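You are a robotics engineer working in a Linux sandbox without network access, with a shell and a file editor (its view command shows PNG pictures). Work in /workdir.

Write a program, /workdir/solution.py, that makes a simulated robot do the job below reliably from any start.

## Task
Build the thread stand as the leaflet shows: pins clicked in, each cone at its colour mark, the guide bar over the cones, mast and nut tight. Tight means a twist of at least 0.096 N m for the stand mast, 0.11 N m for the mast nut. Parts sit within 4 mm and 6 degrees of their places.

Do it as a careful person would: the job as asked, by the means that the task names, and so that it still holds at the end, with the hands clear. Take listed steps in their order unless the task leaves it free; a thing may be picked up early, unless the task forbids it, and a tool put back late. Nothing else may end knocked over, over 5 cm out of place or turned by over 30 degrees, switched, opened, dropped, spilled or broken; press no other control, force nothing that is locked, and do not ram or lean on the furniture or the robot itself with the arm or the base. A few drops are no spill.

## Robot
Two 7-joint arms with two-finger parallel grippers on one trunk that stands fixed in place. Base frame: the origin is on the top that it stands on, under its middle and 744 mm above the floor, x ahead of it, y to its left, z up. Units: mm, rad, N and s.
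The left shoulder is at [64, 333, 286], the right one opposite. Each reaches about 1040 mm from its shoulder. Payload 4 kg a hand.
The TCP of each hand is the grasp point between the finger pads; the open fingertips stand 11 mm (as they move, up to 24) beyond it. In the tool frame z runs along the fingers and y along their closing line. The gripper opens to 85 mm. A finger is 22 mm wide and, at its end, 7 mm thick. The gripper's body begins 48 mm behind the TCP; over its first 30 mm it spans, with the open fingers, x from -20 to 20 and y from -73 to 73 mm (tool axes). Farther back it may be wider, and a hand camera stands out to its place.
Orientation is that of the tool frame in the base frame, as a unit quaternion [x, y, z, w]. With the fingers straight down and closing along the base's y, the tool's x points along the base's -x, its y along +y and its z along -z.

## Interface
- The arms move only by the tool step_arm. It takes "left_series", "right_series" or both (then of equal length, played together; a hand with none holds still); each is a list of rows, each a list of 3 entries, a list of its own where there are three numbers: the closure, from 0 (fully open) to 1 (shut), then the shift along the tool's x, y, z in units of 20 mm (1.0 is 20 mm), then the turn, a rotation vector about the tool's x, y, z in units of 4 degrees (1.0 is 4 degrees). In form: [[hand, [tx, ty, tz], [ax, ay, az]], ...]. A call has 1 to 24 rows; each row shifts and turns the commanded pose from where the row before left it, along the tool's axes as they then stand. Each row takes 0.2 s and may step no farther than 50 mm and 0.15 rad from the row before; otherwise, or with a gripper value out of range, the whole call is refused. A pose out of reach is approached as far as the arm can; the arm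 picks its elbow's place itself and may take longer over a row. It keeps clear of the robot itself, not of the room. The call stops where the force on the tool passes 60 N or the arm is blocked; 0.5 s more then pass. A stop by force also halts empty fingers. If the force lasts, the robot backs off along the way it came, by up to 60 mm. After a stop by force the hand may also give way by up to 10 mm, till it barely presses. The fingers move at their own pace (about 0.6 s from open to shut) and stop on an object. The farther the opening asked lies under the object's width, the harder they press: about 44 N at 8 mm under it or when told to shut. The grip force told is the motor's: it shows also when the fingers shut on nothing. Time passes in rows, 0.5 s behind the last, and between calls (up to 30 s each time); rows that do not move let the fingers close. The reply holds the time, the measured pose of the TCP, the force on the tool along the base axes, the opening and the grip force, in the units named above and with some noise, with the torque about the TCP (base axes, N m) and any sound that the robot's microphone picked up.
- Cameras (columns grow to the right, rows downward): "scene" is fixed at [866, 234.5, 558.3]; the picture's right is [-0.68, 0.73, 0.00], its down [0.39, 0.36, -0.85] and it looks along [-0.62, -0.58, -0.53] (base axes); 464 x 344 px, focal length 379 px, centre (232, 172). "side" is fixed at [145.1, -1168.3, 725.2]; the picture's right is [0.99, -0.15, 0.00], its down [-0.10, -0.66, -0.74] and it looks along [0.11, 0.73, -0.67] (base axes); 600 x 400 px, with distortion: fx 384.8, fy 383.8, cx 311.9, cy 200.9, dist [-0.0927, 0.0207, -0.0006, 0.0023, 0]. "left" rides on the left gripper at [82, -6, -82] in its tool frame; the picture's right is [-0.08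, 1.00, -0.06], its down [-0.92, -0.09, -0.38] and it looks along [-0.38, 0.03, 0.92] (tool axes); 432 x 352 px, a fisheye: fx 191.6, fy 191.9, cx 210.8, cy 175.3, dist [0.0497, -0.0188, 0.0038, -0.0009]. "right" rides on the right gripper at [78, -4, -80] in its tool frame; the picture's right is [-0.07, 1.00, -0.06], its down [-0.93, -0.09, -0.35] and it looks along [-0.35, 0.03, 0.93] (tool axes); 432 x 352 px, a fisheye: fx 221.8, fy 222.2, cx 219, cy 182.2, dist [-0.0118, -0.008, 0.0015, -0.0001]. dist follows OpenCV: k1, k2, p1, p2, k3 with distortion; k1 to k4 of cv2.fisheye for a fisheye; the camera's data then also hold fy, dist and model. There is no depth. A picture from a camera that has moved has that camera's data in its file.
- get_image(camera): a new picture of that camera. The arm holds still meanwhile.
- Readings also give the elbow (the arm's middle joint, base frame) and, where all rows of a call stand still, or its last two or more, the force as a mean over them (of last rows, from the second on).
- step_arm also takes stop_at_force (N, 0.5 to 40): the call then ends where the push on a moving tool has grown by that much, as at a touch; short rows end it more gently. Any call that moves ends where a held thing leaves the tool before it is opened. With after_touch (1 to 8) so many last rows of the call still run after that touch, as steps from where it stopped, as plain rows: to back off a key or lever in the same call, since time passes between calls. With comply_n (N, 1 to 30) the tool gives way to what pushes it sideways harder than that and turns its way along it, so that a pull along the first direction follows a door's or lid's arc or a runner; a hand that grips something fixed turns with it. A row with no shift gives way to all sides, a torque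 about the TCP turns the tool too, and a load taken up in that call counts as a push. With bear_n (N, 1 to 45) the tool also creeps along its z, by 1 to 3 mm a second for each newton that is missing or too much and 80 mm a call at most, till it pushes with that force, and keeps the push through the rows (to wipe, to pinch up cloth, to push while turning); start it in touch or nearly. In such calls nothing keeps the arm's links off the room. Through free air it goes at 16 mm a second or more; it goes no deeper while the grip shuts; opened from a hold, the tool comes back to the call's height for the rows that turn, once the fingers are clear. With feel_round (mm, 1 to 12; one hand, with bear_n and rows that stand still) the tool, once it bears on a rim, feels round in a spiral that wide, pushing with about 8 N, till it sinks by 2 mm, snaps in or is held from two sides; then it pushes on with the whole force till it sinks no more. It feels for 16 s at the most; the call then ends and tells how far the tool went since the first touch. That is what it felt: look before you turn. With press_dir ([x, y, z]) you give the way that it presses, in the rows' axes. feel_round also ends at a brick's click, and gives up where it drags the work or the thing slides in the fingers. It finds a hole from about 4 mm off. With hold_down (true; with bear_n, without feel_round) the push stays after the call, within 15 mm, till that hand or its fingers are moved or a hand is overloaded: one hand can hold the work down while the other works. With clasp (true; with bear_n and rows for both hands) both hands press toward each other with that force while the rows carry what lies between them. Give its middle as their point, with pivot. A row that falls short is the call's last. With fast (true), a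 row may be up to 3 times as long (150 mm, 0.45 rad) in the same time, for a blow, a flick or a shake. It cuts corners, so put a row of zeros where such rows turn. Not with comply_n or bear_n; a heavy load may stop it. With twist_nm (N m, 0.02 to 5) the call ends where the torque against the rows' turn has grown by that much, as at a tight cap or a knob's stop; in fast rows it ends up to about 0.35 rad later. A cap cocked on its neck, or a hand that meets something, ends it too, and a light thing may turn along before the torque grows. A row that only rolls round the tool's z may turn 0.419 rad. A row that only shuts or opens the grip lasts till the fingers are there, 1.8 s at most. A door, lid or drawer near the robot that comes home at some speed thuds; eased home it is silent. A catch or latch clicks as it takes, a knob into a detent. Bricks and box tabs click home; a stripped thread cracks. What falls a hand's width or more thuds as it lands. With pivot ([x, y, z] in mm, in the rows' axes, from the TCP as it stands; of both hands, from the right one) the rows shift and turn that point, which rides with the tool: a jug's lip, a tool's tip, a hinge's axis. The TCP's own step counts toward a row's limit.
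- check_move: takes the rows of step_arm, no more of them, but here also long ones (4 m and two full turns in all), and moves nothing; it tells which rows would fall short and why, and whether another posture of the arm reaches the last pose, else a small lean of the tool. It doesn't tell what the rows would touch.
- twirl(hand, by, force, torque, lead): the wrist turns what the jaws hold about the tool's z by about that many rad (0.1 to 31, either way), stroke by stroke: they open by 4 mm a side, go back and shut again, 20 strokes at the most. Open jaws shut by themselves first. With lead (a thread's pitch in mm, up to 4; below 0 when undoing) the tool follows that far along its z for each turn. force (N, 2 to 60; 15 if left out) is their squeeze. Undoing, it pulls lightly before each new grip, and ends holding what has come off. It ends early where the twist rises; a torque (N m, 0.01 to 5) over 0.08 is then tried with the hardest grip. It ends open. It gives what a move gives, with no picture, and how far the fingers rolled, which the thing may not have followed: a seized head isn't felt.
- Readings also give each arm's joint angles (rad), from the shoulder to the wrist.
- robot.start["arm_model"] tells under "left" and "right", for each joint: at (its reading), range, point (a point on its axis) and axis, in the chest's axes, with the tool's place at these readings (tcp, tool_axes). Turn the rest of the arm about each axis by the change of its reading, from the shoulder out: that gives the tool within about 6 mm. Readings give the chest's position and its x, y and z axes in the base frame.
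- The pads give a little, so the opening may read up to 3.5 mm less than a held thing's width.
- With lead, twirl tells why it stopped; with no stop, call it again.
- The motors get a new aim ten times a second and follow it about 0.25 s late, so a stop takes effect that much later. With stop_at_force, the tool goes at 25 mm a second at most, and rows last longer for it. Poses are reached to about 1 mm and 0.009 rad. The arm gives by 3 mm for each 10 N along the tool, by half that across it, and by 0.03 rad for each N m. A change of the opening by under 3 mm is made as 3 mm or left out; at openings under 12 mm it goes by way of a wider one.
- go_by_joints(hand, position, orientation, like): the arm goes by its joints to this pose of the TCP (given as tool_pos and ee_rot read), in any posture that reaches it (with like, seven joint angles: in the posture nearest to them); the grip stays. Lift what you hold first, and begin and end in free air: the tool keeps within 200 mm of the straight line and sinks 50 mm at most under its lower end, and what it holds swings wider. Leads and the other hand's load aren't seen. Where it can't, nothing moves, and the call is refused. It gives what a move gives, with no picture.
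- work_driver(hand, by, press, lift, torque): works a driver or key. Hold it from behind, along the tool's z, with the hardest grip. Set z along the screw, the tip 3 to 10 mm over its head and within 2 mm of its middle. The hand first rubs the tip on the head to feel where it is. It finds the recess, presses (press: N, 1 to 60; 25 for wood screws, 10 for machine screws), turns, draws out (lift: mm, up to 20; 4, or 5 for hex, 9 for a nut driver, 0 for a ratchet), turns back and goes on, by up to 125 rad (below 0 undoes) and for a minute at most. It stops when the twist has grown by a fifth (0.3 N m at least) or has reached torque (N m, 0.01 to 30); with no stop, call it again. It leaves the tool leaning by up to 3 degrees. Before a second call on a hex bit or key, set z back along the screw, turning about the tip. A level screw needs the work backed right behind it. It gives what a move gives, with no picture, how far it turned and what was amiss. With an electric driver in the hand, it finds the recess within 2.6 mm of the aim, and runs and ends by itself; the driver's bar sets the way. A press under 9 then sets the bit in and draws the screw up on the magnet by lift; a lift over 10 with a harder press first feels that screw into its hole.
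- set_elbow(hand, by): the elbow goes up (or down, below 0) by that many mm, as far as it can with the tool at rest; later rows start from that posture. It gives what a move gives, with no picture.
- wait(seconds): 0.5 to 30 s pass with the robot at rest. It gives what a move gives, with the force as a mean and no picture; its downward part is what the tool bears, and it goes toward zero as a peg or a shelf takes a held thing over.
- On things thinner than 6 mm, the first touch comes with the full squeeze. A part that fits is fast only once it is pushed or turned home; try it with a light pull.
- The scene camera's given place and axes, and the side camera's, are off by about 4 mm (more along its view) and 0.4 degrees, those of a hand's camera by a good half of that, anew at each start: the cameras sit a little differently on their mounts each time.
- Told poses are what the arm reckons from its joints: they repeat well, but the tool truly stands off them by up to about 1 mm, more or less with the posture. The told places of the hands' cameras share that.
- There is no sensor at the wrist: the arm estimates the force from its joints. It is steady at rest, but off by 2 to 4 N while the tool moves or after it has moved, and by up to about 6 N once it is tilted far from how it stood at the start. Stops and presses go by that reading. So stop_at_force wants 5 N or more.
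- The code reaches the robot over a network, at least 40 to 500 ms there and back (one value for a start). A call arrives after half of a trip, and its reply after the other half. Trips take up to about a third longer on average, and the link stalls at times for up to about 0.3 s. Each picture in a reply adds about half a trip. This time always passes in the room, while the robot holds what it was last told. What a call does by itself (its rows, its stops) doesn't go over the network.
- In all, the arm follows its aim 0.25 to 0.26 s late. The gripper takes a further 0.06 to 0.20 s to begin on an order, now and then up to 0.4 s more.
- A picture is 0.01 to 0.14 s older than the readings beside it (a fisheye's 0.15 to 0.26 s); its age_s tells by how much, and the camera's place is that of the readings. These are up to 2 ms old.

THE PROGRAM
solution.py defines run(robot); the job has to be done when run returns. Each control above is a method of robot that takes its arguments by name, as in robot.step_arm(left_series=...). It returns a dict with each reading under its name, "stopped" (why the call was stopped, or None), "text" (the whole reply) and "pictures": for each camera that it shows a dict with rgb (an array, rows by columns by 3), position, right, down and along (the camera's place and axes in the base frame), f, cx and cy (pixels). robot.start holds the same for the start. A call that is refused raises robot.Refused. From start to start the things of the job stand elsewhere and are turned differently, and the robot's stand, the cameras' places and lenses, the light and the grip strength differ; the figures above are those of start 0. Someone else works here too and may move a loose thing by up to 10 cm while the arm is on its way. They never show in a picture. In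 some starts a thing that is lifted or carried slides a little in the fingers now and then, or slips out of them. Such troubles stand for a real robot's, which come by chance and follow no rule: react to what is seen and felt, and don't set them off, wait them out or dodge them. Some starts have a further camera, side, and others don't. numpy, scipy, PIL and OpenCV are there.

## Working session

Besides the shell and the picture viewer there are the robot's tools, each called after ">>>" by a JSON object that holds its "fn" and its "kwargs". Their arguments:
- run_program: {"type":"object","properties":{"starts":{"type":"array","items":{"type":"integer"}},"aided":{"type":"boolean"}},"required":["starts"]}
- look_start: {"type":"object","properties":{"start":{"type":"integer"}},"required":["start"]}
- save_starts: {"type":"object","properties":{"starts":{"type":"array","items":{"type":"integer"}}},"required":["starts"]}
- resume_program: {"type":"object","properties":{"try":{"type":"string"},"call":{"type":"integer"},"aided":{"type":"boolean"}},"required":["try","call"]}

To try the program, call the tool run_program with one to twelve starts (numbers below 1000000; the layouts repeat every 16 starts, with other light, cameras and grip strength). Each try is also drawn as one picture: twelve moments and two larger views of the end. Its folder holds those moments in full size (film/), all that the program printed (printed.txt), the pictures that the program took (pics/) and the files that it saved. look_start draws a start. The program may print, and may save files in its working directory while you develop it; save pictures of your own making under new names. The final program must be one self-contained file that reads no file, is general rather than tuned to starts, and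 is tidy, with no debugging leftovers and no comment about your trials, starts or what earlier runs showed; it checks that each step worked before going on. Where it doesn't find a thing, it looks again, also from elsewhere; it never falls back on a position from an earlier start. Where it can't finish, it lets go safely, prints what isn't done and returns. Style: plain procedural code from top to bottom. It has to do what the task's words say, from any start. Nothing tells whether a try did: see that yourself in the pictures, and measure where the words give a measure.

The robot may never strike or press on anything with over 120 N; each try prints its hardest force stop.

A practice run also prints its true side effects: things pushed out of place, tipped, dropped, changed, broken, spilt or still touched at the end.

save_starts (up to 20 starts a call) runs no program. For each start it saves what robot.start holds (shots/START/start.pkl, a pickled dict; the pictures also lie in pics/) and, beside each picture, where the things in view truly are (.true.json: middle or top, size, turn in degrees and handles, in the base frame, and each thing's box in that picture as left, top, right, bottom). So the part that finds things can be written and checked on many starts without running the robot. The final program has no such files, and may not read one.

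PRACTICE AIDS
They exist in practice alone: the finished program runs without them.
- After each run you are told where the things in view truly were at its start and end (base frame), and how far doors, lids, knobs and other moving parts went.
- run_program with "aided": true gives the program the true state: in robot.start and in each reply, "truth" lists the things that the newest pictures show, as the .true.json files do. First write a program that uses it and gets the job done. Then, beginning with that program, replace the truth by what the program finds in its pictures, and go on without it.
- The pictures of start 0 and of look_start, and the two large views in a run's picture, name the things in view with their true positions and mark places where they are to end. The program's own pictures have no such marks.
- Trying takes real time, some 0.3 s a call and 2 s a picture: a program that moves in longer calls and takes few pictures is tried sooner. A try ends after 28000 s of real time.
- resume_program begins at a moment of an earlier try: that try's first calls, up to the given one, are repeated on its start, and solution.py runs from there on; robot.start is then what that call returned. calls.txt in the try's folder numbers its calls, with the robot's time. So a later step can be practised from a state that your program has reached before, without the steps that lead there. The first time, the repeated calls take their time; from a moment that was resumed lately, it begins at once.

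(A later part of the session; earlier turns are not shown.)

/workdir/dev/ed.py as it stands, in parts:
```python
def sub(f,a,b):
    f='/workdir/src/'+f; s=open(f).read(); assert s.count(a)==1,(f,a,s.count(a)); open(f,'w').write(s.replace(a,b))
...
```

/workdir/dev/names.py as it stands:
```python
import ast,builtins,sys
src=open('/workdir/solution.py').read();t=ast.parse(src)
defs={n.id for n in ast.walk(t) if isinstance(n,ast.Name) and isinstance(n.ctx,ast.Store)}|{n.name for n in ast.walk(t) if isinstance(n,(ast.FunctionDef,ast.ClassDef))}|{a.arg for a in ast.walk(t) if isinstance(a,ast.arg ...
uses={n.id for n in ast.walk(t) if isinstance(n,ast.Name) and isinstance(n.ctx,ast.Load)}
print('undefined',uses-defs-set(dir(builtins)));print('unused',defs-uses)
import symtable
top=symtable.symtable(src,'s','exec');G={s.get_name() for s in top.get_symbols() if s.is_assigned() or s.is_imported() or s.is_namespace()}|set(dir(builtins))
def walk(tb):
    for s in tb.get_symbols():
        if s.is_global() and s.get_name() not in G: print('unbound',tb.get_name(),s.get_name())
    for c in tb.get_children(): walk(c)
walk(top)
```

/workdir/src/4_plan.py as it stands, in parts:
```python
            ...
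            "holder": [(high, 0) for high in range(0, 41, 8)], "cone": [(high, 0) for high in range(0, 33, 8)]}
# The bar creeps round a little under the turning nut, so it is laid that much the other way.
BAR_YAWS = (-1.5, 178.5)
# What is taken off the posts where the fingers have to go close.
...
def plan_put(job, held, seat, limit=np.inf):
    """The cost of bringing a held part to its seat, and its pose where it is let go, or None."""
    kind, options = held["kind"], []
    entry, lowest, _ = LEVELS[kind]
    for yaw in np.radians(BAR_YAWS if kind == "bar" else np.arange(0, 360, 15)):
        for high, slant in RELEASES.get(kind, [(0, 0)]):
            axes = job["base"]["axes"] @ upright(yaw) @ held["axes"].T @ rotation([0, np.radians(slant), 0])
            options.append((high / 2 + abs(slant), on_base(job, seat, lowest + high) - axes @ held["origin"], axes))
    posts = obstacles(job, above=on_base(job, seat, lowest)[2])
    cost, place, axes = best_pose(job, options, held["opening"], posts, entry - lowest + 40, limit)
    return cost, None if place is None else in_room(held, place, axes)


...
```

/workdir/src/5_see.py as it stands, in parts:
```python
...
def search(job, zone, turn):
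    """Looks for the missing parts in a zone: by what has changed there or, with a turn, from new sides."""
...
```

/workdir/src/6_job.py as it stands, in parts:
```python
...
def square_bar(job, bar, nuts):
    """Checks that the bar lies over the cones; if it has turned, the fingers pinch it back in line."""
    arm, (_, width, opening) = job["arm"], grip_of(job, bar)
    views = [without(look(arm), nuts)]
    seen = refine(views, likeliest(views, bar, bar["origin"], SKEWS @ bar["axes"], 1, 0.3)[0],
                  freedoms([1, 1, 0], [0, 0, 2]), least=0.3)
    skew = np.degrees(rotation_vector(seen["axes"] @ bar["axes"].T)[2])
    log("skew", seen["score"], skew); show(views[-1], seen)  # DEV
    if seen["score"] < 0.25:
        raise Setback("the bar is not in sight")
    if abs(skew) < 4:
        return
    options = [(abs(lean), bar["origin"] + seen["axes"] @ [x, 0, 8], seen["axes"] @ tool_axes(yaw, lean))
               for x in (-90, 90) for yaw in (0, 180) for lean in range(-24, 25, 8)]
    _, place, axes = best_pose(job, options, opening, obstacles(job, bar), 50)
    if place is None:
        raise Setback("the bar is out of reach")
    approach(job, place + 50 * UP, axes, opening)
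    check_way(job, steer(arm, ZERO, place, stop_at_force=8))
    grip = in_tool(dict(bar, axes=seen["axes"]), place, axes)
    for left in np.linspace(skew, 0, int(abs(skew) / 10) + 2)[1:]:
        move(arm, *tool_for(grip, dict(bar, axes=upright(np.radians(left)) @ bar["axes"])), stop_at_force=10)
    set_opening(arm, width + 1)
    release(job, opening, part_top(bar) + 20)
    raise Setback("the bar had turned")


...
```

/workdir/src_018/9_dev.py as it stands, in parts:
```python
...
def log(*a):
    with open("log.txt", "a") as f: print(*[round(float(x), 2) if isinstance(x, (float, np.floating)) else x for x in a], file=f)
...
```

```bash
cd /workdir/dev && python - <<'E'
from ed import *
sub('4_plan.py','BAR_YAWS = (-1.5, 178.5)','BAR_SKEW = -2')
sub('4_plan.py','so it is laid that much the other way','so it is laid so many degrees the other way')
sub('4_plan.py','np.radians(BAR_YAWS if','np.radians([BAR_SKEW, BAR_SKEW + 180] if')
sub('6_job.py','np.linspace(skew, 0,','np.linspace(skew, BAR_SKEW,')
E
cd /workdir; sh dev/build.sh dev/f2.py && python dev/names.py; rm -rf src_025; cp -r src src_025
```

```text
undefined set()
unused {None, '_screw', 'run'}
```

>>> {"fn": "run_program", "kwargs": {"starts": [72,73,74,75,76,77,78,79,80,81,82,83]}}

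```text
start 72: the program ran to its end; ended at 2289 s after 1421 calls; force stops 0; side effects: stand pad3 is still touched; picture: runs/025_start72/film.png
truly, at the start (base frame, mm): thread stand base middle [214.0, 307.0, 17.0], turned 102.0 degrees; felt pad middle [340.0, -28.0, 11.0], turned -78.0 degrees; cone holder middle [260.0, -95.0, 27.0], turned -52.0 degrees; blue thread cone middle [263.0, 695.0, 56.0], turned 101.0 degrees; felt pad middle [322.0, 59.0, 11.0], turned -78.0 degrees; cone holder middle [233.0, -31.0, 27.0], turned -83.0 degrees; white thread cone middle [203.0, 530.0, 56.0], turned 44.0 degrees; felt pad middle [422.0, -11.0, 11.0], turned -78.0 degrees; cone holder middle [243.0, 20.0, 27.0], turned 80.0 degrees; red thread cone middle [166.0, 650.0, 56.0], turned 95.0 degrees; felt pad middle [405.0, 76.0, 11.0], turned -78.0 degrees; cone holder middle [230.0, 75.0, 27.0], turned -21.0 degrees; yellow thread cone middle [272.0, 587.0, 56.0], turned 48.0 degrees; thread guide bar middle [143.0, 713.0, 19.0], turned 19.0 degrees; spool pin middle [213.0, -105.0, 53.0], turned -132.0 degrees; spool pin middle [201.0, -43.0, 53.0], turned -62.0 degrees
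truly, at the end (base frame, mm): thread stand base middle [214.0, 307.0, 17.0], turned 102.0 degrees; felt pad middle [204.0, 356.0, 25.0], turned 32.0 degrees; cone holder middle [261.0, -95.0, 27.0], turned -52.0 degrees; blue thread cone middle [263.0, 695.0, 56.0], turned 101.0 degrees; felt pad middle [225.0, 257.0, 25.0], turned -54.0 degrees; cone holder middle [234.0, -31.0, 27.0], turned -82.0 degrees; white thread cone middle [203.0, 530.0, 56.0], turned 44.0 degrees; felt pad middle [241.0, 184.0, 25.0], turned 78.0 degrees; cone holder middle [243.0, 20.0, 27.0], turned 80.0 degrees; red thread cone middle [166.0, 650.0, 56.0], turned 95.0 degrees; felt pad middle [343.0, -16.0, 137.0], turned 16.0 degrees; cone holder middle [230.0, 75.0, 27.0], turned -21.0 degrees; yellow thread cone middle [272.0, 587.0, 56.0], turned 48.0 degrees; thread guide bar middle [143.0, 713.0, 19.0], turned 19.0 degrees; spool pin middle [225.0, 257.0, 52.0], turned -89.0 degrees; spool pin middle [241.0, 184.0, 51.0], turned -19.0 degrees
Setback with the pad: the pad is not in the fingers
Setback with the pad: the pad is not in the fingers
Setback with the pad: the pad is not in the fingers
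Setback with the pad: the pad is not in the fingers
Setback with the pad: the pad is not in the fingers
Setback with the pad: the pad is not in the fingers
Setback with the pad: the pad is not in the fingers
Setback with the pad: the pad is not in the fingers
Setback with the pad: the pad is not in the fingers
Setback with the pad: the pad is not in the fingers
Setback with the pad: the pad is not in the fingers
Setback with the pad: the pad is not in the fingers
Setback with the pad: the pad is not in the fingers
Setback with the pad: the pad is not in the fingers
Setback with the pad: the pad is not in the fingers
Setback with the pad: the pad is not in the fingers
Not done: the pad could not be fitted. Still to fit: pad, holder, holder, holder, holder, cone, cone, cone, cone, bar, nut.

start 73: the program ran to its end; ended at 1765 s after 1025 calls; force stops 0; side effects: stand nut on the floor; picture: runs/025_start73/film.png
truly, at the start (base frame, mm): thread stand base middle [303.0, -620.0, 9.0], turned 85.0 degrees; felt pad middle [380.0, -956.0, 3.0], turned -87.0 degrees; cone holder middle [320.0, -1001.0, 19.0], turned 78.0 degrees; blue thread cone middle [427.0, -249.0, 46.0], turned 50.0 degrees; felt pad middle [375.0, -872.0, 3.0], turned -87.0 degrees; cone holder middle [283.0, -951.0, 19.0], turned -69.0 degrees; white thread cone middle [439.0, -313.0, 46.0], turned 97.0 degrees; felt pad middle [459.0, -951.0, 3.0], turned -87.0 degrees; cone holder middle [292.0, -896.0, 19.0], turned 160.0 degrees; red thread cone middle [364.0, -306.0, 46.0], turned -146.0 degrees; felt pad middle [455.0, -868.0, 3.0], turned -87.0 degrees; cone holder middle [314.0, -828.0, 19.0], turned 139.0 degrees; yellow thread cone middle [338.0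, -228.0, 46.0], turned -24.0 degrees; thread guide bar middle [345.0, -155.0, 10.0], turned 170.0 degrees; spool pin middle [271.0, -1018.0, 43.0], turned 55.0 degrees; spool pin middle [247.0, -951.0, 43.0], turned 40.0 degrees
truly, at the end (base frame, mm): thread stand base middle [303.0, -620.0, 9.0], turned 85.0 degrees; felt pad middle [314.0, -501.0, 16.0], turned -12.0 degrees; cone holder middle [308.0, -571.0, 40.0], turned 106.0 degrees; blue thread cone middle [293.0, -738.0, 67.0], turned -29.0 degrees; felt pad middle [292.0, -738.0, 16.0], turned -85.0 degrees; cone holder middle [314.0, -501.0, 40.0], turned -109.0 degrees; white thread cone middle [299.0, -667.0, 67.0], turned 62.0 degrees; felt pad middle [309.0, -572.0, 16.0], turned -29.0 degrees; cone holder middle [293.0, -738.0, 40.0], turned -116.0 degrees; red thread cone middle [307.0, -572.0, 67.0], turned -34.0 degrees; felt pad middle [299.0, -668.0, 16.0], turned 15.0 degrees; cone holder middle [299.0, -667.0, 40.0], turned 149.0 degrees; yellow thread cone middle [314.0, -501.0, 67.0], turned -101.0 degrees; thread guide bar middle [304.0, -620.0, 183.0], turned 82.0 degrees; spool pin middle [299.0, -668.0, 41.0], turned 170.0 degrees; spool pin middle [314.0, -501.0, 41.0], turned 79.0 degrees
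Setback with the pad: the pad is not in the fingers
Setback with the pad: the pad is not in the fingers
fault 14
Setback with the cone: the cone is not in the fingers
fault 16
Setback with the cone: the cone is not in the fingers
fault 17
Setback with the bar: the bar is not in the fingers
Setback with the bar: the bar had turned
fault 18
The thread stand is built.

start 74: the program ran to its end; ended at 2846 s after 1839 calls; force stops 0; side effects: stand holder1 on the floor; picture: runs/025_start74/film.png
truly, at the start (base frame, mm): thread stand base middle [207.0, -474.0, 15.0], turned 92.0 degrees; felt pad middle [241.0, -817.0, 10.0], turned -89.0 degrees; cone holder middle [160.0, -881.0, 25.0], turned 89.0 degrees; blue thread cone middle [290.0, -92.0, 52.0], turned -159.0 degrees; felt pad middle [240.0, -733.0, 10.0], turned -89.0 degrees; cone holder middle [165.0, -814.0, 25.0], turned 6.0 degrees; white thread cone middle [221.0, -183.0, 52.0], turned 89.0 degrees; felt pad middle [321.0, -815.0, 10.0], turned -89.0 degrees; cone holder middle [174.0, -755.0, 25.0], turned 41.0 degrees; red thread cone middle [320.0, -182.0, 52.0], turned 53.0 degrees; felt pad middle [319.0, -732.0, 10.0], turned -89.0 degrees; cone holder middle [187.0, -688.0, 25.0], turned -86.0 degrees; yellow thread cone middle [229.0, -96.0, 52.0], turned 163.0 degrees; thread guide bar middle [230.0, -35.0, 16.0], turned 11.0 degrees; spool pin middle [111.0, -866.0, 49.0], turned 57.0 degrees; spool pin middle [110.0, -807.0, 49.0], turned 143.0 degrees
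truly, at the end (base frame, mm): thread stand base middle [207.0, -473.0, 15.0], turned 92.0 degrees; felt pad middle [205.0, -425.0, 23.0], turned 2.0 degrees; cone holder middle [206.0, -425.0, 46.0], turned 161.0 degrees; blue thread cone middle [290.0, -92.0, 52.0], turned -159.0 degrees; felt pad middle [204.0, -354.0, 22.0], turned -179.0 degrees; cone holder middle [919.0, 604.0, -731.0], turned -7.0 degrees; white thread cone middle [221.0, -183.0, 52.0], turned 89.0 degrees; felt pad middle [211.0, -592.0, 22.0], turned -160.0 degrees; cone holder middle [194.0, -647.0, 9.0], turned -99.0 degrees; red thread cone middle [320.0, -182.0, 52.0], turned 53.0 degrees; felt pad middle [209.0, -521.0, 22.0], turned 68.0 degrees; cone holder middle [209.0, -520.0, 46.0], turned -36.0 degrees; yellow thread cone middle [229.0, -96.0, 52.0], turned 163.0 degrees; thread guide bar middle [230.0, -35.0, 16.0], turned 11.0 degrees; spool pin middle [204.0, -355.0, 47.0], turned 128.0 degrees; spool pin middle [209.0, -521.0, 47.0], turned -82.0 degrees
Setback with the pin: no grip suits the pin
fault 5
Setback with the pad: the pad is not in the fingers
Setback with the pad: the pad is not in the fingers
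fault 7
Setback with the pad: the pad is not on its seat
Setback with the pad: the pad is not where it was
Setback with the pad: the pad is not in the fingers
Setback with the pad: the pad is not in the fingers
Setback with the pad: the pad is not in the fingers
fault 9
Setback with the holder: the holder is not in the fingers
fault 10
Setback with the holder: the holder is not in the fingers
Setback with the holder: no grip suits the holder
Setback with the holder: no holder for this seat is in sight
Setback with the holder: no holder for this seat is in sight
Setback with the holder: no holder for this seat is in sight
Setback with the holder: no holder for this seat is in sight
Setback with the holder: no holder for this seat is in sight
Setback with the holder: no holder for this seat is in sight
Setback with the holder: no holder for this seat is in sight
Setback with the holder: no holder for this seat is in sight
Setback with the holder: no holder for this seat is in sight
Setback with the holder: no holder for this seat is in sight
Setback with the holder: no holder for this seat is in sight
Setback with the holder: no holder for this seat is in sight
Setback with the holder: no holder for this seat is in sight
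Setback with the holder: no holder for this seat is in sight
Setback with the holder: no holder for this seat is in sight
Setback with the holder: no holder for this seat is in sight
Setback with the holder: no holder for this seat is in sight
Setback with the holder: no holder for this seat is in sight
Setback with the holder: no holder for this seat is in sight
Not done: the holder could not be fitted. Still to fit: holder, holder, cone, cone, cone, cone, bar, nut.

start 75: the program ran to its end; ended at 1907 s after 1326 calls; force stops 0; side effects: none; picture: runs/025_start75/film.png
truly, at the start (base frame, mm): thread stand base middle [217.0, -393.0, 15.0], turned 85.0 degrees; felt pad middle [246.0, -750.0, 9.0], turned -92.0 degrees; cone holder middle [148.0, -779.0, 25.0], turned -16.0 degrees; blue thread cone middle [382.0, -90.0, 53.0], turned 135.0 degrees; felt pad middle [249.0, -663.0, 9.0], turned -92.0 degrees; cone holder middle [188.0, -745.0, 25.0], turned -113.0 degrees; white thread cone middle [376.0, -19.0, 53.0], turned 150.0 degrees; felt pad middle [330.0, -753.0, 9.0], turned -92.0 degrees; cone holder middle [150.0, -684.0, 25.0], turned -130.0 degrees; red thread cone middle [275.0, -138.0, 53.0], turned 150.0 degrees; felt pad middle [332.0, -666.0, 9.0], turned -92.0 degrees; cone holder middle [198.0, -600.0, 25.0], turned 76.0 degrees; yellow thread cone middle [277.0, -16.0, 53.0], turned -106.0 degrees; thread guide bar middle [271.0, 47.0, 16.0], turned -3.0 degrees; spool pin middle [108.0, -796.0, 51.0], turned 131.0 degrees; spool pin middle [109.0, -734.0, 51.0], turned -57.0 degrees
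truly, at the end (base frame, mm): thread stand base middle [217.0, -393.0, 15.0], turned 85.0 degrees; felt pad middle [212.0, -443.0, 23.0], turned -61.0 degrees; cone holder middle [148.0, -779.0, 25.0], turned -16.0 degrees; blue thread cone middle [382.0, -90.0, 53.0], turned 135.0 degrees; felt pad middle [249.0, -662.0, 9.0], turned -92.0 degrees; cone holder middle [188.0, -745.0, 25.0], turned -113.0 degrees; white thread cone middle [376.0, -19.0, 53.0], turned 150.0 degrees; felt pad middle [330.0, -753.0, 9.0], turned -92.0 degrees; cone holder middle [150.0, -684.0, 25.0], turned -130.0 degrees; red thread cone middle [275.0, -138.0, 53.0], turned 150.0 degrees; felt pad middle [293.0, -450.0, 0.0], turned 1.0 degrees; cone holder middle [198.0, -600.0, 25.0], turned 76.0 degrees; yellow thread cone middle [277.0, -16.0, 53.0], turned -106.0 degrees; thread guide bar middle [271.0, 47.0, 16.0], turned -3.0 degrees; spool pin middle [212.0, -444.0, 49.0], turned 172.0 degrees; spool pin middle [222.0, -343.0, 49.0], turned 58.0 degrees
Setback with the pin: the pin is not on its seat
Setback with the pad: the pad is not in the fingers
Setback with the pad: the pad is not in the fingers
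Setback with the pad: the pad is not where it was
Setback with the pad: the pad is not in the fingers
Setback with the pad: the pad is not in the fingers
Setback with the pad: the pad is not in the fingers
Setback with the pad: the pad is not in the fingers
Setback with the pad: the pad is not in the fingers
Setback with the pad: the pad is not in the fingers
Setback with the pad: the pad is not in the fingers
Setback with the pad: the pad is not in the fingers
Setback with the pad: the pad is not in the fingers
Setback with the pad: the pad is not in the fingers
Setback with the pad: the pad is not in the fingers
Not done: the pad could not be fitted. Still to fit: pad, pad, pad, holder, holder, holder, holder, cone, cone, cone, cone, bar, nut.

start 76: the program ran to its end; ended at 2952 s after 1699 calls; force stops 0; side effects: none; picture: runs/025_start76/film.png
truly, at the start (base frame, mm): thread stand base middle [198.0, 324.0, 13.0], turned 103.0 degrees; felt pad middle [295.0, -32.0, 7.0], turned -82.0 degrees; cone holder middle [219.0, -83.0, 23.0], turned 80.0 degrees; blue thread cone middle [222.0, 594.0, 51.0], turned 63.0 degrees; felt pad middle [284.0, 54.0, 7.0], turned -82.0 degrees; cone holder middle [240.0, -33.0, 23.0], turned -175.0 degrees; white thread cone middle [300.0, 718.0, 51.0], turned -94.0 degrees; felt pad middle [378.0, -21.0, 7.0], turned -82.0 degrees; cone holder middle [231.0, 33.0, 23.0], turned 95.0 degrees; red thread cone middle [201.0, 691.0, 51.0], turned -119.0 degrees; felt pad middle [366.0, 66.0, 7.0], turned -82.0 degrees; cone holder middle [181.0, 89.0, 23.0], turned -171.0 degrees; yellow thread cone middle [291.0, 596.0, 51.0], turned -7.0 degrees; thread guide bar middle [186.0, 778.0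, 14.0], turned 12.0 degrees; spool pin middle [166.0, -100.0, 49.0], turned -158.0 degrees; spool pin middle [157.0, -39.0, 49.0], turned -139.0 degrees
truly, at the end (base frame, mm): thread stand base middle [198.0, 324.0, 13.0], turned 103.0 degrees; felt pad middle [170.0, 445.0, 20.0], turned -25.0 degrees; cone holder middle [224.0, 203.0, 45.0], turned -144.0 degrees; blue thread cone middle [222.0, 594.0, 51.0], turned 63.0 degrees; felt pad middle [225.0, 203.0, 20.0], turned 34.0 degrees; white thread cone middle [209.0, 275.0, 73.0], turned 177.0 degrees; felt pad middle [208.0, 275.0, 20.0], turned -147.0 degrees; cone holder middle [208.0, 276.0, 45.0], turned 117.0 degrees; red thread cone middle [186.0, 373.0, 73.0], turned 156.0 degrees; felt pad middle [186.0, 373.0, 20.0], turned 2.0 degrees; cone holder middle [170.0, 444.0, 45.0], turned -145.0 degrees; yellow thread cone middle [291.0, 596.0, 51.0], turned -7.0 degrees; thread guide bar middle [186.0, 778.0, 14.0], turned 12.0 degrees; spool pin middle [186.0, 373.0, 47.0], turned -36.0 degrees; spool pin middle [208.0, 275.0, 47.0], turned -96.0 degrees; spool pin middle [225.0, 203.0, 47.0], turned 71.0 degrees
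fault 5
Setback with the pad: the pad is not in the fingers
Setback with the pad: the pad is not where it was
Setback with the pad: the pad is not in the fingers
fault 7
Setback with the pad: the pad is not on its seat
Setback with the pad: the pad is not in the fingers
Setback with the pad: the fingers did not close on the pad
Setback with the pad: the fingers did not close on the pad
Setback with the pad: it found no way there; nothing moved
Setback with the pad: the pad is not in the fingers
Setback with the pad: the pad is not in the fingers
fault 9
Setback with the holder: the holder is not on its seat
fault 10
Setback with the holder: the holder is not in the fingers
fault 11
Setback with the holder: the holder is not in the fingers
Setback with the holder: the holder is not in the fingers
Setback with the holder: the holder slid in the fingers
fault 12
Setback with the holder: the holder is not in the fingers
Setback with the holder: it found no way there; nothing moved
Setback with the holder: it found no way there; nothing moved
Setback with the holder: the holder slid in the fingers
fault 13
Setback with the cone: the cone is not in the fingers
fault 14
Setback with the cone: the cone is not in the fingers
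Not done: dev end. Still to fit: cone, cone, bar, nut.

start 77: the program ran to its end; ended at 856 s after 474 calls; force stops 0; side effects: none; picture: runs/025_start77/film.png
truly, at the start (base frame, mm): thread stand base middle [183.0, -395.0, 12.0], turned 86.0 degrees; felt pad middle [296.0, -750.0, 6.0], turned -94.0 degrees; cone holder middle [238.0, -774.0, 22.0], turned -69.0 degrees; blue thread cone middle [279.0, -136.0, 49.0], turned -78.0 degrees; felt pad middle [301.0, -664.0, 6.0], turned -94.0 degrees; cone holder middle [242.0, -723.0, 22.0], turned 2.0 degrees; white thread cone middle [289.0, -51.0, 49.0], turned 113.0 degrees; felt pad middle [377.0, -755.0, 6.0], turned -94.0 degrees; cone holder middle [209.0, -672.0, 22.0], turned 33.0 degrees; red thread cone middle [350.0, -145.0, 49.0], turned -77.0 degrees; felt pad middle [382.0, -670.0, 6.0], turned -94.0 degrees; cone holder middle [241.0, -623.0, 22.0], turned -45.0 degrees; yellow thread cone middle [380.0, -85.0, 49.0], turned 27.0 degrees; thread guide bar middle [292.0, 37.0, 13.0], turned -15.0 degrees; spool pin middle [178.0, -792.0, 47.0], turned -24.0 degrees; spool pin middle [162.0, -729.0, 47.0], turned -62.0 degrees
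truly, at the end (base frame, mm): thread stand base middle [183.0, -395.0, 12.0], turned 86.0 degrees; felt pad middle [296.0, -750.0, 6.0], turned -94.0 degrees; cone holder middle [238.0, -774.0, 22.0], turned -69.0 degrees; blue thread cone middle [279.0, -136.0, 49.0], turned -78.0 degrees; felt pad middle [301.0, -664.0, 6.0], turned -94.0 degrees; cone holder middle [242.0, -723.0, 22.0], turned 2.0 degrees; white thread cone middle [289.0, -51.0, 49.0], turned 113.0 degrees; felt pad middle [377.0, -755.0, 6.0], turned -94.0 degrees; cone holder middle [207.0, -672.0, 22.0], turned 32.0 degrees; red thread cone middle [350.0, -145.0, 49.0], turned -77.0 degrees; felt pad middle [382.0, -670.0, 6.0], turned -94.0 degrees; cone holder middle [242.0, -622.0, 22.0], turned -45.0 degrees; yellow thread cone middle [380.0, -85.0, 49.0], turned 27.0 degrees; thread guide bar middle [292.0, 37.0, 13.0], turned -15.0 degrees; spool pin middle [216.0, -624.0, 14.0], turned 71.0 degrees; spool pin middle [179.0, -444.0, 45.0], turned -36.0 degrees
fault 0
Setback with the mast: the mast is not in the fingers
fault 1
Setback with the pin: the pin is not in the fingers
fault 2
Setback with the pin: the pin is not in the fingers
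Setback with the pin: no pin for this seat is in sight
Setback with the pin: no pin for this seat is in sight
Setback with the pin: no pin for this seat is in sight
Setback with the pin: no pin for this seat is in sight
Setback with the pin: no pin for this seat is in sight
Setback with the pin: no pin for this seat is in sight
Setback with the pin: no pin for this seat is in sight
Setback with the pin: no pin for this seat is in sight
Setback with the pin: no pin for this seat is in sight
Setback with the pin: no pin for this seat is in sight
Setback with the pin: no pin for this seat is in sight
Setback with the pin: no pin for this seat is in sight
Setback with the pin: no pin for this seat is in sight
Setback with the pin: no pin for this seat is in sight
Setback with the pin: no pin for this seat is in sight
Setback with the pin: no pin for this seat is in sight
Setback with the pin: no pin for this seat is in sight
Setback with the pin: no pin for this seat is in sight
Setback with the pin: no pin for this seat is in sight
Not done: the pin could not be fitted. Still to fit: pin, pin, pin, pad, pad, pad, pad, holder, holder, holder, holder, cone, cone, cone, cone, bar, nut.

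start 78: the program ran to its end; ended at 1950 s after 1318 calls; force stops 0; side effects: none; picture: runs/025_start78/film.png
truly, at the start (base frame, mm): thread stand base middle [208.0, -412.0, 12.0], turned 78.0 degrees; felt pad middle [224.0, -781.0, 6.0], turned -93.0 degrees; cone holder middle [157.0, -822.0, 23.0], turned 169.0 degrees; blue thread cone middle [281.0, -152.0, 52.0], turned 132.0 degrees; felt pad middle [228.0, -692.0, 6.0], turned -93.0 degrees; cone holder middle [152.0, -752.0, 23.0], turned -48.0 degrees; white thread cone middle [277.0, -62.0, 52.0], turned -60.0 degrees; felt pad middle [309.0, -786.0, 6.0], turned -93.0 degrees; cone holder middle [131.0, -683.0, 23.0], turned 142.0 degrees; red thread cone middle [352.0, -91.0, 52.0], turned -132.0 degrees; felt pad middle [314.0, -696.0, 6.0], turned -93.0 degrees; cone holder middle [165.0, -633.0, 23.0], turned 102.0 degrees; yellow thread cone middle [366.0, -156.0, 52.0], turned -63.0 degrees; thread guide bar middle [291.0, 16.0, 14.0], turned 170.0 degrees; spool pin middle [79.0, -825.0, 49.0], turned 175.0 degrees; spool pin middle [82.0, -761.0, 49.0], turned -43.0 degrees
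truly, at the end (base frame, mm): thread stand base middle [208.0, -412.0, 12.0], turned 78.0 degrees; felt pad middle [235.0, -287.0, 20.0], turned -44.0 degrees; cone holder middle [219.0, -362.0, 46.0], turned -79.0 degrees; blue thread cone middle [183.0, -538.0, 75.0], turned 31.0 degrees; felt pad middle [183.0, -538.0, 20.0], turned -80.0 degrees; cone holder middle [198.0, -464.0, 46.0], turned -33.0 degrees; white thread cone middle [198.0, -463.0, 75.0], turned -147.0 degrees; felt pad middle [219.0, -362.0, 20.0], turned -158.0 degrees; cone holder middle [234.0, -286.0, 46.0], turned 162.0 degrees; red thread cone middle [219.0, -362.0, 75.0], turned -99.0 degrees; felt pad middle [197.0, -463.0, 20.0], turned -42.0 degrees; cone holder middle [183.0, -537.0, 46.0], turned 119.0 degrees; yellow thread cone middle [234.0, -287.0, 75.0], turned 8.0 degrees; thread guide bar middle [209.0, -412.0, 200.0], turned 76.0 degrees; spool pin middle [198.0, -463.0, 47.0], turned -152.0 degrees; spool pin middle [219.0, -362.0, 47.0], turned 80.0 degrees
Setback with the pad: the pad is not in the fingers
Setback with the pad: the pad is not in the fingers
Setback with the pad: the pad is not in the fingers
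Setback with the pad: the pad is not in the fingers
Setback with the holder: the holder is not where it was
fault 14
Setback with the cone: the cone is not in the fingers
fault 16
Setback with the cone: the cone is not in the fingers
fault 17
Setback with the bar: the bar is not in the fingers
Setback with the bar: the bar had turned
fault 18
Setback with the nut: the nut is not in the fingers
The thread stand is built.

start 79: the program ran to its end; ended at 1234 s after 834 calls; force stops 0; side effects: none; picture: runs/025_start79/film.png
truly, at the start (base frame, mm): thread stand base middle [169.0, -394.0, 12.0], turned 87.0 degrees; felt pad middle [273.0, -772.0, 6.0], turned -83.0 degrees; cone holder middle [188.0, -827.0, 22.0], turned 21.0 degrees; blue thread cone middle [344.0, -34.0, 49.0], turned 35.0 degrees; felt pad middle [263.0, -688.0, 6.0], turned -83.0 degrees; cone holder middle [201.0, -757.0, 22.0], turned 20.0 degrees; white thread cone middle [263.0, -71.0, 49.0], turned -34.0 degrees; felt pad middle [354.0, -763.0, 6.0], turned -83.0 degrees; cone holder middle [170.0, -723.0, 22.0], turned 131.0 degrees; red thread cone middle [268.0, -144.0, 49.0], turned 136.0 degrees; felt pad middle [344.0, -678.0, 6.0], turned -83.0 degrees; cone holder middle [175.0, -642.0, 22.0], turned 116.0 degrees; yellow thread cone middle [336.0, -137.0, 49.0], turned 85.0 degrees; thread guide bar middle [251.0, 33.0, 13.0], turned 7.0 degrees; spool pin middle [145.0, -837.0, 47.0], turned -21.0 degrees; spool pin middle [138.0, -776.0, 47.0], turned 64.0 degrees
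truly, at the end (base frame, mm): thread stand base middle [169.0, -394.0, 12.0], turned 87.0 degrees; felt pad middle [270.0, -789.0, 25.0], turned -97.0 degrees; cone holder middle [187.0, -827.0, 22.0], turned 21.0 degrees; blue thread cone middle [344.0, -34.0, 49.0], turned 35.0 degrees; felt pad middle [171.0, -345.0, 19.0], turned -18.0 degrees; cone holder middle [201.0, -757.0, 22.0], turned 20.0 degrees; white thread cone middle [263.0, -71.0, 49.0], turned -34.0 degrees; felt pad middle [352.0, -811.0, 25.0], turned -43.0 degrees; cone holder middle [170.0, -723.0, 22.0], turned 131.0 degrees; red thread cone middle [268.0, -144.0, 49.0], turned 136.0 degrees; felt pad middle [167.0, -443.0, 19.0], turned -149.0 degrees; cone holder middle [175.0, -642.0, 22.0], turned 116.0 degrees; yellow thread cone middle [336.0, -137.0, 49.0], turned 85.0 degrees; thread guide bar middle [251.0, 33.0, 13.0], turned 7.0 degrees; spool pin middle [162.0, -514.0, 45.0], turned 15.0 degrees; spool pin middle [171.0, -345.0, 45.0], turned 178.0 degrees
Setback with the pin: the pin is not in the fingers
Setback with the pin: the pin slid in the fingers
Setback with the pin: the pin did not go on
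Setback with the pad: the pad is not where it was
Setback with the pad: the pad is not in the fingers
Setback with the pad: the pad is not in the fingers
Setback with the pad: no pad for this seat is in sight
Setback with the pad: no pad for this seat is in sight
Setback with the pad: no pad for this seat is in sight
Setback with the pad: no pad for this seat is in sight
Setback with the pad: no pad for this seat is in sight
Setback with the pad: no pad for this seat is in sight
Setback with the pad: no pad for this seat is in sight
Setback with the pad: no pad for this seat is in sight
Setback with the pad: no pad for this seat is in sight
Setback with the pad: no pad for this seat is in sight
Setback with the pad: no pad for this seat is in sight
Setback with the pad: no pad for this seat is in sight
Setback with the pad: no pad for this seat is in sight
Setback with the pad: no pad for this seat is in sight
Setback with the pad: no pad for this seat is in sight
Setback with the pad: no pad for this seat is in sight
Setback with the pad: no pad for this seat is in sight
Setback with the pad: no pad for this seat is in sight
Setback with the pad: no pad for this seat is in sight
Setback with the pad: no pad for this seat is in sight
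Not done: the pad could not be fitted. Still to fit: pad, pad, holder, holder, holder, holder, cone, cone, cone, cone, bar, nut.

start 80: the program ran to its end; ended at 2597 s after 1397 calls; force stops 0; side effects: none; picture: runs/025_start80/film.png
truly, at the start (base frame, mm): thread stand base middle [198.0, -378.0, 15.0], turned 79.0 degrees; felt pad middle [210.0, -756.0, 9.0], turned -97.0 degrees; cone holder middle [113.0, -791.0, 25.0], turned -56.0 degrees; blue thread cone middle [389.0, -156.0, 53.0], turned 165.0 degrees; felt pad middle [221.0, -670.0, 9.0], turned -97.0 degrees; cone holder middle [123.0, -735.0, 25.0], turned 39.0 degrees; white thread cone middle [397.0, -74.0, 53.0], turned 42.0 degrees; felt pad middle [292.0, -767.0, 9.0], turned -97.0 degrees; cone holder middle [148.0, -660.0, 25.0], turned -100.0 degrees; red thread cone middle [323.0, -15.0, 53.0], turned 61.0 degrees; felt pad middle [303.0, -681.0, 9.0], turned -97.0 degrees; cone holder middle [132.0, -599.0, 25.0], turned 152.0 degrees; yellow thread cone middle [305.0, -147.0, 53.0], turned -117.0 degrees; thread guide bar middle [333.0, 40.0, 16.0], turned 171.0 degrees; spool pin middle [68.0, -787.0, 51.0], turned 146.0 degrees; spool pin middle [76.0, -726.0, 51.0], turned 17.0 degrees
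truly, at the end (base frame, mm): thread stand base middle [198.0, -378.0, 15.0], turned 79.0 degrees; felt pad middle [208.0, -571.0, 20.0], turned -127.0 degrees; cone holder middle [113.0, -792.0, 25.0], turned -56.0 degrees; blue thread cone middle [389.0, -156.0, 53.0], turned 165.0 degrees; felt pad middle [174.0, -499.0, 23.0], turned -108.0 degrees; cone holder middle [123.0, -735.0, 25.0], turned 39.0 degrees; white thread cone middle [410.0, -35.0, 53.0], turned 42.0 degrees; felt pad middle [209.0, -329.0, 23.0], turned 11.0 degrees; cone holder middle [148.0, -660.0, 25.0], turned -100.0 degrees; red thread cone middle [323.0, -15.0, 53.0], turned 61.0 degrees; felt pad middle [188.0, -428.0, 23.0], turned -133.0 degrees; cone holder middle [127.0, -604.0, 25.0], turned 152.0 degrees; yellow thread cone middle [305.0, -147.0, 53.0], turned -117.0 degrees; thread guide bar middle [333.0, 40.0, 16.0], turned 171.0 degrees; spool pin middle [175.0, -499.0, 49.0], turned -164.0 degrees; spool pin middle [189.0, -427.0, 49.0], turned 66.0 degrees
fault 5
fault 7
Setback with the pad: the pad is not in the fingers
Setback with the pad: the pad is not in the fingers
Setback with the pad: the pad is not where it was
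Setback with the pad: the pad is not in the fingers
Setback with the pad: the pad is not in the fingers
Setback with the pad: the pad is not where it was
Setback with the pad: the pad is not in the fingers
Setback with the pad: the pad is not in the fingers
Setback with the pad: the pad is not in the fingers
Setback with the pad: the pad is not where it was
Setback with the pad: no pad for this seat is in sight
Setback with the pad: no pad for this seat is in sight
Setback with the pad: no pad for this seat is in sight
Setback with the pad: no pad for this seat is in sight
Setback with the pad: no pad for this seat is in sight
Not done: the pad could not be fitted. Still to fit: pad, holder, holder, holder, holder, cone, cone, cone, cone, bar, nut.

start 81: the program ran to its end; ended at 1580 s after 1072 calls; force stops 0; side effects: none; picture: runs/025_start81/film.png
truly, at the start (base frame, mm): thread stand base middle [223.0, -400.0, 13.0], turned 86.0 degrees; felt pad middle [271.0, -756.0, 7.0], turned -90.0 degrees; cone holder middle [202.0, -794.0, 24.0], turned -68.0 degrees; blue thread cone middle [363.0, -108.0, 52.0], turned 142.0 degrees; felt pad middle [270.0, -667.0, 7.0], turned -90.0 degrees; cone holder middle [191.0, -716.0, 24.0], turned 67.0 degrees; white thread cone middle [366.0, -17.0, 52.0], turned 10.0 degrees; felt pad middle [355.0, -755.0, 7.0], turned -90.0 degrees; cone holder middle [199.0, -668.0, 24.0], turned 148.0 degrees; red thread cone middle [272.0, -49.0, 52.0], turned 10.0 degrees; felt pad middle [355.0, -667.0, 7.0], turned -90.0 degrees; cone holder middle [193.0, -607.0, 24.0], turned 75.0 degrees; yellow thread cone middle [285.0, -139.0, 52.0], turned 44.0 degrees; thread guide bar middle [244.0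, 27.0, 15.0], turned -167.0 degrees; spool pin middle [153.0, -805.0, 50.0], turned -179.0 degrees; spool pin middle [132.0, -744.0, 50.0], turned 0.0 degrees
truly, at the end (base frame, mm): thread stand base middle [223.0, -400.0, 13.0], turned 86.0 degrees; felt pad middle [232.0, -275.0, 21.0], turned 34.0 degrees; cone holder middle [219.0, -450.0, 46.0], turned -42.0 degrees; blue thread cone middle [215.0, -525.0, 75.0], turned -19.0 degrees; felt pad middle [214.0, -526.0, 21.0], turned -101.0 degrees; cone holder middle [232.0, -276.0, 46.0], turned -42.0 degrees; white thread cone middle [220.0, -449.0, 75.0], turned 32.0 degrees; felt pad middle [227.0, -349.0, 21.0], turned 18.0 degrees; cone holder middle [214.0, -525.0, 46.0], turned 173.0 degrees; red thread cone middle [227.0, -350.0, 75.0], turned 78.0 degrees; felt pad middle [220.0, -451.0, 21.0], turned -57.0 degrees; cone holder middle [227.0, -350.0, 46.0], turned 176.0 degrees; yellow thread cone middle [232.0, -277.0, 75.0], turned -178.0 degrees; thread guide bar middle [224.0, -401.0, 197.0], turned 84.0 degrees; spool pin middle [227.0, -349.0, 48.0], turned -79.0 degrees; spool pin middle [232.0, -276.0, 48.0], turned 86.0 degrees
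Setback with the pad: the fingers did not close on the pad
fault 12
Setback with the holder: the holder is not in the fingers
fault 13
Setback with the cone: the cone is not in the fingers
fault 14
Setback with the cone: the cone is not in the fingers
fault 15
Setback with the cone: the cone is not in the fingers
fault 16
Setback with the cone: the cone is not in the fingers
fault 17
Setback with the bar: the bar is not in the fingers
Setback with the bar: the bar had turned
fault 18
The thread stand is built.

start 82: the program ran to its end; ended at 1688 s after 962 calls; force stops 0; side effects: none; picture: runs/025_start82/film.png
truly, at the start (base frame, mm): thread stand base middle [187.0, -379.0, 12.0], turned 85.0 degrees; felt pad middle [224.0, -755.0, 6.0], turned -97.0 degrees; cone holder middle [169.0, -802.0, 22.0], turned -99.0 degrees; blue thread cone middle [325.0, -149.0, 50.0], turned -99.0 degrees; felt pad middle [235.0, -669.0, 6.0], turned -97.0 degrees; cone holder middle [145.0, -738.0, 22.0], turned 75.0 degrees; white thread cone middle [252.0, -46.0, 50.0], turned -53.0 degrees; felt pad middle [306.0, -765.0, 6.0], turned -97.0 degrees; cone holder middle [161.0, -662.0, 22.0], turned 12.0 degrees; red thread cone middle [319.0, -51.0, 50.0], turned -175.0 degrees; felt pad middle [317.0, -679.0, 6.0], turned -97.0 degrees; cone holder middle [142.0, -615.0, 22.0], turned 103.0 degrees; yellow thread cone middle [247.0, -121.0, 50.0], turned 164.0 degrees; thread guide bar middle [265.0, 44.0, 14.0], turned -8.0 degrees; spool pin middle [110.0, -792.0, 48.0], turned -118.0 degrees; spool pin middle [111.0, -724.0, 48.0], turned 146.0 degrees
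truly, at the end (base frame, mm): thread stand base middle [187.0, -378.0, 12.0], turned 85.0 degrees; felt pad middle [224.0, -755.0, 6.0], turned -97.0 degrees; cone holder middle [169.0, -802.0, 22.0], turned -99.0 degrees; blue thread cone middle [325.0, -149.0, 50.0], turned -99.0 degrees; felt pad middle [235.0, -669.0, 6.0], turned -97.0 degrees; cone holder middle [145.0, -738.0, 22.0], turned 75.0 degrees; white thread cone middle [252.0, -46.0, 50.0], turned -53.0 degrees; felt pad middle [306.0, -765.0, 6.0], turned -97.0 degrees; cone holder middle [160.0, -662.0, 22.0], turned 12.0 degrees; red thread cone middle [319.0, -51.0, 50.0], turned -175.0 degrees; felt pad middle [317.0, -679.0, 6.0], turned -97.0 degrees; cone holder middle [142.0, -615.0, 22.0], turned 103.0 degrees; yellow thread cone middle [247.0, -121.0, 50.0], turned 164.0 degrees; thread guide bar middle [265.0, 44.0, 14.0], turned -8.0 degrees; spool pin middle [191.0, -329.0, 46.0], turned -135.0 degrees; spool pin middle [175.0, -500.0, 46.0], turned -175.0 degrees
fault 1
Setback with the pin: the pin is not in the fingers
fault 2
Setback with the pin: the pin is not in the fingers
fault 3
Setback with the pin: the pin is not on its seat
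Setback with the pin: no grip suits the pin
Setback with the pin: the fingers did not close on the pin
Setback with the pin: no grip suits the pin
Setback with the pin: no grip suits the pin
Setback with the pin: no grip suits the pin
Setback with the pin: no pin for this seat is in sight
Setback with the pin: no pin for this seat is in sight
Setback with the pin: no pin for this seat is in sight
Setback with the pin: no pin for this seat is in sight
Setback with the pin: no pin for this seat is in sight
Setback with the pin: no pin for this seat is in sight
Setback with the pin: no pin for this seat is in sight
Setback with the pin: no pin for this seat is in sight
Setback with the pin: no pin for this seat is in sight
Setback with the pin: no pin for this seat is in sight
Setback with the pin: no pin for this seat is in sight
Setback with the pin: no pin for this seat is in sight
Setback with the pin: no pin for this seat is in sight
Setback with the pin: no pin for this seat is in sight
Setback with the pin: no pin for this seat is in sight
Not done: the pin could not be fitted. Still to fit: pin, pad, pad, pad, pad, holder, holder, holder, holder, cone, cone, cone, cone, bar, nut.

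start 83: the program ran to its end; ended at 1099 s after 633 calls; force stops 0; side effects: none; picture: runs/025_start83/film.png
truly, at the start (base frame, mm): thread stand base middle [213.0, -370.0, 12.0], turned 78.0 degrees; felt pad middle [206.0, -754.0, 6.0], turned -97.0 degrees; cone holder middle [101.0, -798.0, 22.0], turned -152.0 degrees; blue thread cone middle [373.0, -178.0, 49.0], turned -104.0 degrees; felt pad middle [217.0, -669.0, 6.0], turned -97.0 degrees; cone holder middle [127.0, -729.0, 22.0], turned -68.0 degrees; white thread cone middle [360.0, -62.0, 49.0], turned 66.0 degrees; felt pad middle [287.0, -764.0, 6.0], turned -97.0 degrees; cone holder middle [116.0, -677.0, 22.0], turned -124.0 degrees; red thread cone middle [275.0, -162.0, 49.0], turned -118.0 degrees; felt pad middle [298.0, -679.0, 6.0], turned -97.0 degrees; cone holder middle [127.0, -613.0, 22.0], turned 143.0 degrees; yellow thread cone middle [297.0, -69.0, 49.0], turned 61.0 degrees; thread guide bar middle [291.0, 4.0, 13.0], turned -5.0 degrees; spool pin middle [66.0, -785.0, 47.0], turned 21.0 degrees; spool pin middle [74.0, -725.0, 47.0], turned -98.0 degrees
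truly, at the end (base frame, mm): thread stand base middle [212.0, -370.0, 12.0], turned 78.0 degrees; felt pad middle [206.0, -754.0, 6.0], turned -97.0 degrees; cone holder middle [101.0, -798.0, 22.0], turned -152.0 degrees; blue thread cone middle [373.0, -178.0, 49.0], turned -104.0 degrees; felt pad middle [217.0, -669.0, 6.0], turned -97.0 degrees; cone holder middle [127.0, -729.0, 22.0], turned -68.0 degrees; white thread cone middle [360.0, -62.0, 49.0], turned 66.0 degrees; felt pad middle [287.0, -764.0, 6.0], turned -97.0 degrees; cone holder middle [116.0, -674.0, 22.0], turned -122.0 degrees; red thread cone middle [275.0, -162.0, 49.0], turned -118.0 degrees; felt pad middle [298.0, -679.0, 6.0], turned -97.0 degrees; cone holder middle [127.0, -613.0, 22.0], turned 143.0 degrees; yellow thread cone middle [297.0, -69.0, 49.0], turned 61.0 degrees; thread guide bar middle [291.0, 4.0, 13.0], turned -5.0 degrees; spool pin middle [223.0, -322.0, 45.0], turned -132.0 degrees; spool pin middle [202.0, -419.0, 45.0], turned 10.0 degrees
fault 0
Setback with the mast: the mast is not in the fingers
fault 1
Setback with the pin: the pin is not in the fingers
fault 2
Setback with the pin: the pin is not on its seat
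fault 3
Setback with the pin: the pin is not in the fingers
fault 4
Setback with the pin: the pin is not on its seat
Not done: dev end. Still to fit: pad, pad, pad, pad, holder, holder, holder, holder, cone, cone, cone, cone, bar, nut.
```

```bash
cd /workdir; cat > dev/pad2.py <<'E'
import sys,re,glob
for f in sorted(glob.glob(f'/workdir/runs/{sys.argv[1]}*/log.txt')):
    out=[]
    for b in open(f).read().split('===== ')[1:]:
        if not b.startswith('pad'): continue
        L=b.split('\n');g=lambda k:([l for l in L if l.startswith(k)] or [''])[0].replace('[',' ').replace(']',' ').split()
        if not g('plan'): continue
        le=f"L{float(g('plan')[4]):.0f}"+(f"t{float(g('plan')[6]):.0f}" if float(g('plan')[6]) else '')
        if g('felt'): out.append('('+','.join(f'{float(x):.1f}' for x in g('felt')[1:4])+f">{float(g('felt')[6]):.0f})")
        elif g('gap'):
            i=[k for k,l in enumerate(L) if l.startswith('gap')][0];rest=[l for l in L[i+1:] if l.startswith('   .')]
            n=next((k for k,l in enumerate(rest) if float(re.search(r' g \S+ (\S+)',l)[1])<2),None)
            res='F' if 'FAULT' in b else ('ok' if 'placed' in b else f'LOST{n}')
            out.append(f"{le} {float(g('gap')[1])-float(g('gap')[2]):.1f}/{float(g('gap')[3]):.0f} z{float(g('floor')[3]) if g('floor') else 9:.1f} {res};")
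    print(f.split('start')[1][:2],*out)
E
python dev/pad2.py 025
```

```text
72 (0.0,2.0,2.9>32) L-8 -0.6/13 z-4.7 LOST0; (0.0,2.9,2.0>16) L-8 -0.6/14 z-5.2 ok; (0.0,2.0,2.9>32) L-16 -0.6/13 z-4.7 LOST0; (2.5,-0.6,0.5>11) L-16 -5.0/0 z-5.0 LOST0; (0.5,2.5,1.4>8) L-16 -1.1/13 z-5.1 LOST0; (-0.4,1.8,1.8>4) L-16 -1.1/14 z-4.9 LOST0; (2.0,1.8,-0.4>34) L-16 -1.1/14 z-5.1 LOST0; (2.0,2.9,-0.4>30) L-16 -1.1/13 z-4.5 ok; (1.8,0.5,2.9>29) L0 -0.4/14 z-4.4 ok; (0.0,2.0,2.9>32) L-8 -0.4/16 z-5.0 LOST0; (0.0,1.8,1.8>8) L-8 -1.5/11 z-4.3 LOST0; (0.5,2.0,-1.1>4) L-8 -0.6/13 z-5.0 LOST0; (0.5,0.5,1.8>38) L-8 -1.1/12 z-4.8 LOST0; (1.8,0.0,0.5>0) L-8 -1.1/12 z-5.0 LOST0; (2.0,0.0,1.8>41) L-8 -1.5/12 z-4.5 LOST0; (-0.4,2.0,2.0>45) L-8 -1.1/13 z-5.1 LOST0; (1.8,0.0,1.4>37) L-8 -1.1/14 z-5.2 LOST0; (0.0,2.0,2.0>8) L-8 -1.1/12 z-5.2 LOST0; (1.4,2.0,0.9>39) L-8 -1.5/13 z-4.6 LOST0;
73 (-0.1,2.6,1.9>28) L8 -0.5/14 z-4.5 ok; (0.2,2.6,1.9>28) L8 -0.5/15 z-3.8 LOST2; (1.9,0.5,0.9>5) L8 -1.2/12 z-3.6 LOST0; (2.2,2.2,-1.2>27) L8 -1.2/10 z-3.6 ok; (0.2,2.6,1.9>28) L0 -0.5/12 z-4.2 ok; (-0.1,2.6,1.9>28) L0 -0.5/11 z-4.5 ok;
74 (0.5,2.7,1.1>24) L8 -1.1/13 z-3.9 F; (2.1,-0.5,1.4>27) L-8 -1.8/11 z-3.4 LOST0; (2.7,1.4,0.5>39) L-8 -1.1/14 z-3.9 ok; (0.2,2.7,0.8>24) L-32 -1.1/12 z-3.8 ok; (0.5,2.7,1.1>24) L0 -0.8/14 z-3.9 F; (-0.5,-0.5,-0.5>10) (-0.5,-0.5,-0.5>35) L-0t21 -4.3/0 z-1.8 LOST0; (2.4,2.1,0.2>14) L0 -1.1/12 z-3.8 ok; (0.5,-0.5,0.8>43) L-16 -4.3/0 z-3.8 LOST0; (1.4,0.8,-0.5>10) L-16 -1.1/10 z-5.0 LOST0; (0.5,2.7,1.1>30) L-16 -0.8/11 z-3.6 ok;
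75 (1.4,2.6,0.6>20) L-8 -4.6/0 z-3.9 LOST0; (-0.2,1.7,1.4>24) L-8 -1.0/14 z-4.2 LOST0; (-0.2,-0.2,-0.2>5) (0.6,1.0,1.7>42) L-8 -1.0/12 z-5.0 LOST0; (0.6,2.6,1.4>40) L-8 -1.0/14 z-4.1 ok; (1.0,-0.2,1.4>25) L-16 -1.8/12 z-4.4 LOST0; (1.4,0.6,0.2>23) L-16 -1.4/10 z-4.0 LOST0; (2.2,0.6,0.2>24) L-16 -1.4/12 z-4.2 LOST0; (1.7,-0.2,-0.2>30) L-16 -4.6/0 z-3.7 LOST0; (1.7,1.7,-0.2>18) L-16 -1.4/11 z-4.2 LOST0; (1.7,0.6,0.6>28) L-16 -1.4/12 z-3.8 LOST0; (-0.2,1.7,1.4>31) L32 -1.8/11 z-3.7 LOST0; (0.2,1.4,2.6>5) L-24t11 -1.0/14 z-3.8 LOST3; (1.4,2.6,0.6>33) L-8 -4.6/0 z-4.2 LOST0; (-0.6,1.7,1.7>23) L-8 -1.4/11 z-3.9 LOST0;
76 (-0.7,2.1,2.3>30) L-16 -1.2/13 z-3.4 F; (0.4,0.0,0.8>9) (0.0,0.8,2.1>6) L-16 -1.2/12 z-3.6 LOST0; (2.1,2.3,0.0>33) L-16 -1.2/12 z-3.8 ok; (-0.5,1.6,1.6>30) L-24 -1.2/12 z-3.4 ok; (-0.5,2.1,2.1>30) L0 -1.2/12 z-3.4 F; (1.6,0.0,2.3>40) L32 -1.2/16 z-3.6 LOST0; (1.6,-0.5,1.6>39) L-16 -5.6/0 z-3.8 LOST0; (1.2,2.3,-0.5>1) L-24 -7.6/0 z-3.8 LOST0; (1.2,2.3,0.0>7) L-32 2.1/31 z-3.4 LOST0; (0.4,2.8,0.4>36) L0t16 -4.8/0 z-4.4 LOST0; (1.6,-0.5,2.3>1) L-8 -0.7/15 z-4.0 ok; (0.0,2.3,2.3>30) L-16 -1.2/13 z-3.3 ok;
77
78 (1.9,3.0,0.2>18) L-8 -0.6/13 z-4.4 LOST0; (2.2,2.5,-0.6>18) L-8 -0.9/13 z-4.1 ok; (1.9,3.0,-0.3>17) L-16 -0.6/13 z-4.3 LOST0; (1.9,-0.3,2.5>25) L-16 -0.9/13 z-3.9 LOST0; (1.9,-0.3,2.5>19) L-16 -0.9/13 z-3.9 LOST0; (2.5,-0.6,1.9>18) L-16t13 1.9/19 z-3.6 ok; (1.9,2.5,0.2>17) L0 -0.6/12 z-4.3 ok; (1.9,2.5,-0.3>16) L-8 -0.9/14 z-4.5 ok;
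79 (-0.5,1.9,1.6>29) L-24 -1.3/18 z-3.1 ok; (-0.5,1.9,1.9>30) (-0.5,1.9,1.9>24) L-32 -4.6/0 z-3.0 LOST0; (-0.5,-1.3,0.6>41) L-32 -4.6/0 z-2.7 LOST0; (-0.5,2.3,1.6>28) L-32 -1.3/18 z-2.8 ok;
80 (2.3,2.3,-0.1>15) L-24 -0.9/16 z-4.2 F; (2.3,2.6,-0.9>16) L-16 -0.9/15 z-4.4 ok; (2.3,2.6,-0.9>16) L0 -0.9/15 z-4.7 F; (-0.1,-0.1,-0.1>32) L-16t18 -4.1/0 z-0.9 LOST0; (2.6,1.6,0.3>21) L0 -0.1/18 z-4.3 ok; (-1.4,1.9,0.3>34) L-8 -4.9/0 z-4.4 LOST0; (0.3,2.3,1.1>9) L-8 -1.4/15 z-4.4 LOST0; (-0.1,-0.4,-0.1>37) (-0.1,1.9,2.6>22) L24t34 2.3/30 z-2.3 LOST0; (-0.4,2.3,1.6>25) L-8 -0.9/15 z-4.6 LOST0; (1.6,2.3,-0.1>24) L-8 -1.4/14 z-4.4 LOST0; (-0.1,-0.1,-0.9>6)
81 (1.1,3.0,1.3>23) L-8 -1.0/16 z-4.2 ok; (1.1,3.0,1.3>23) L-16 -1.0/15 z-4.8 ok; (1.1,3.0,1.3>23) L0 -1.0/16 z-4.9 ok; (1.3,-0.2,1.3>0) L-8 -6.2/0 z-4.9 LOST0; (3.0,-0.2,2.2>22) L-8 -1.0/15 z-4.5 ok;
82
83
```

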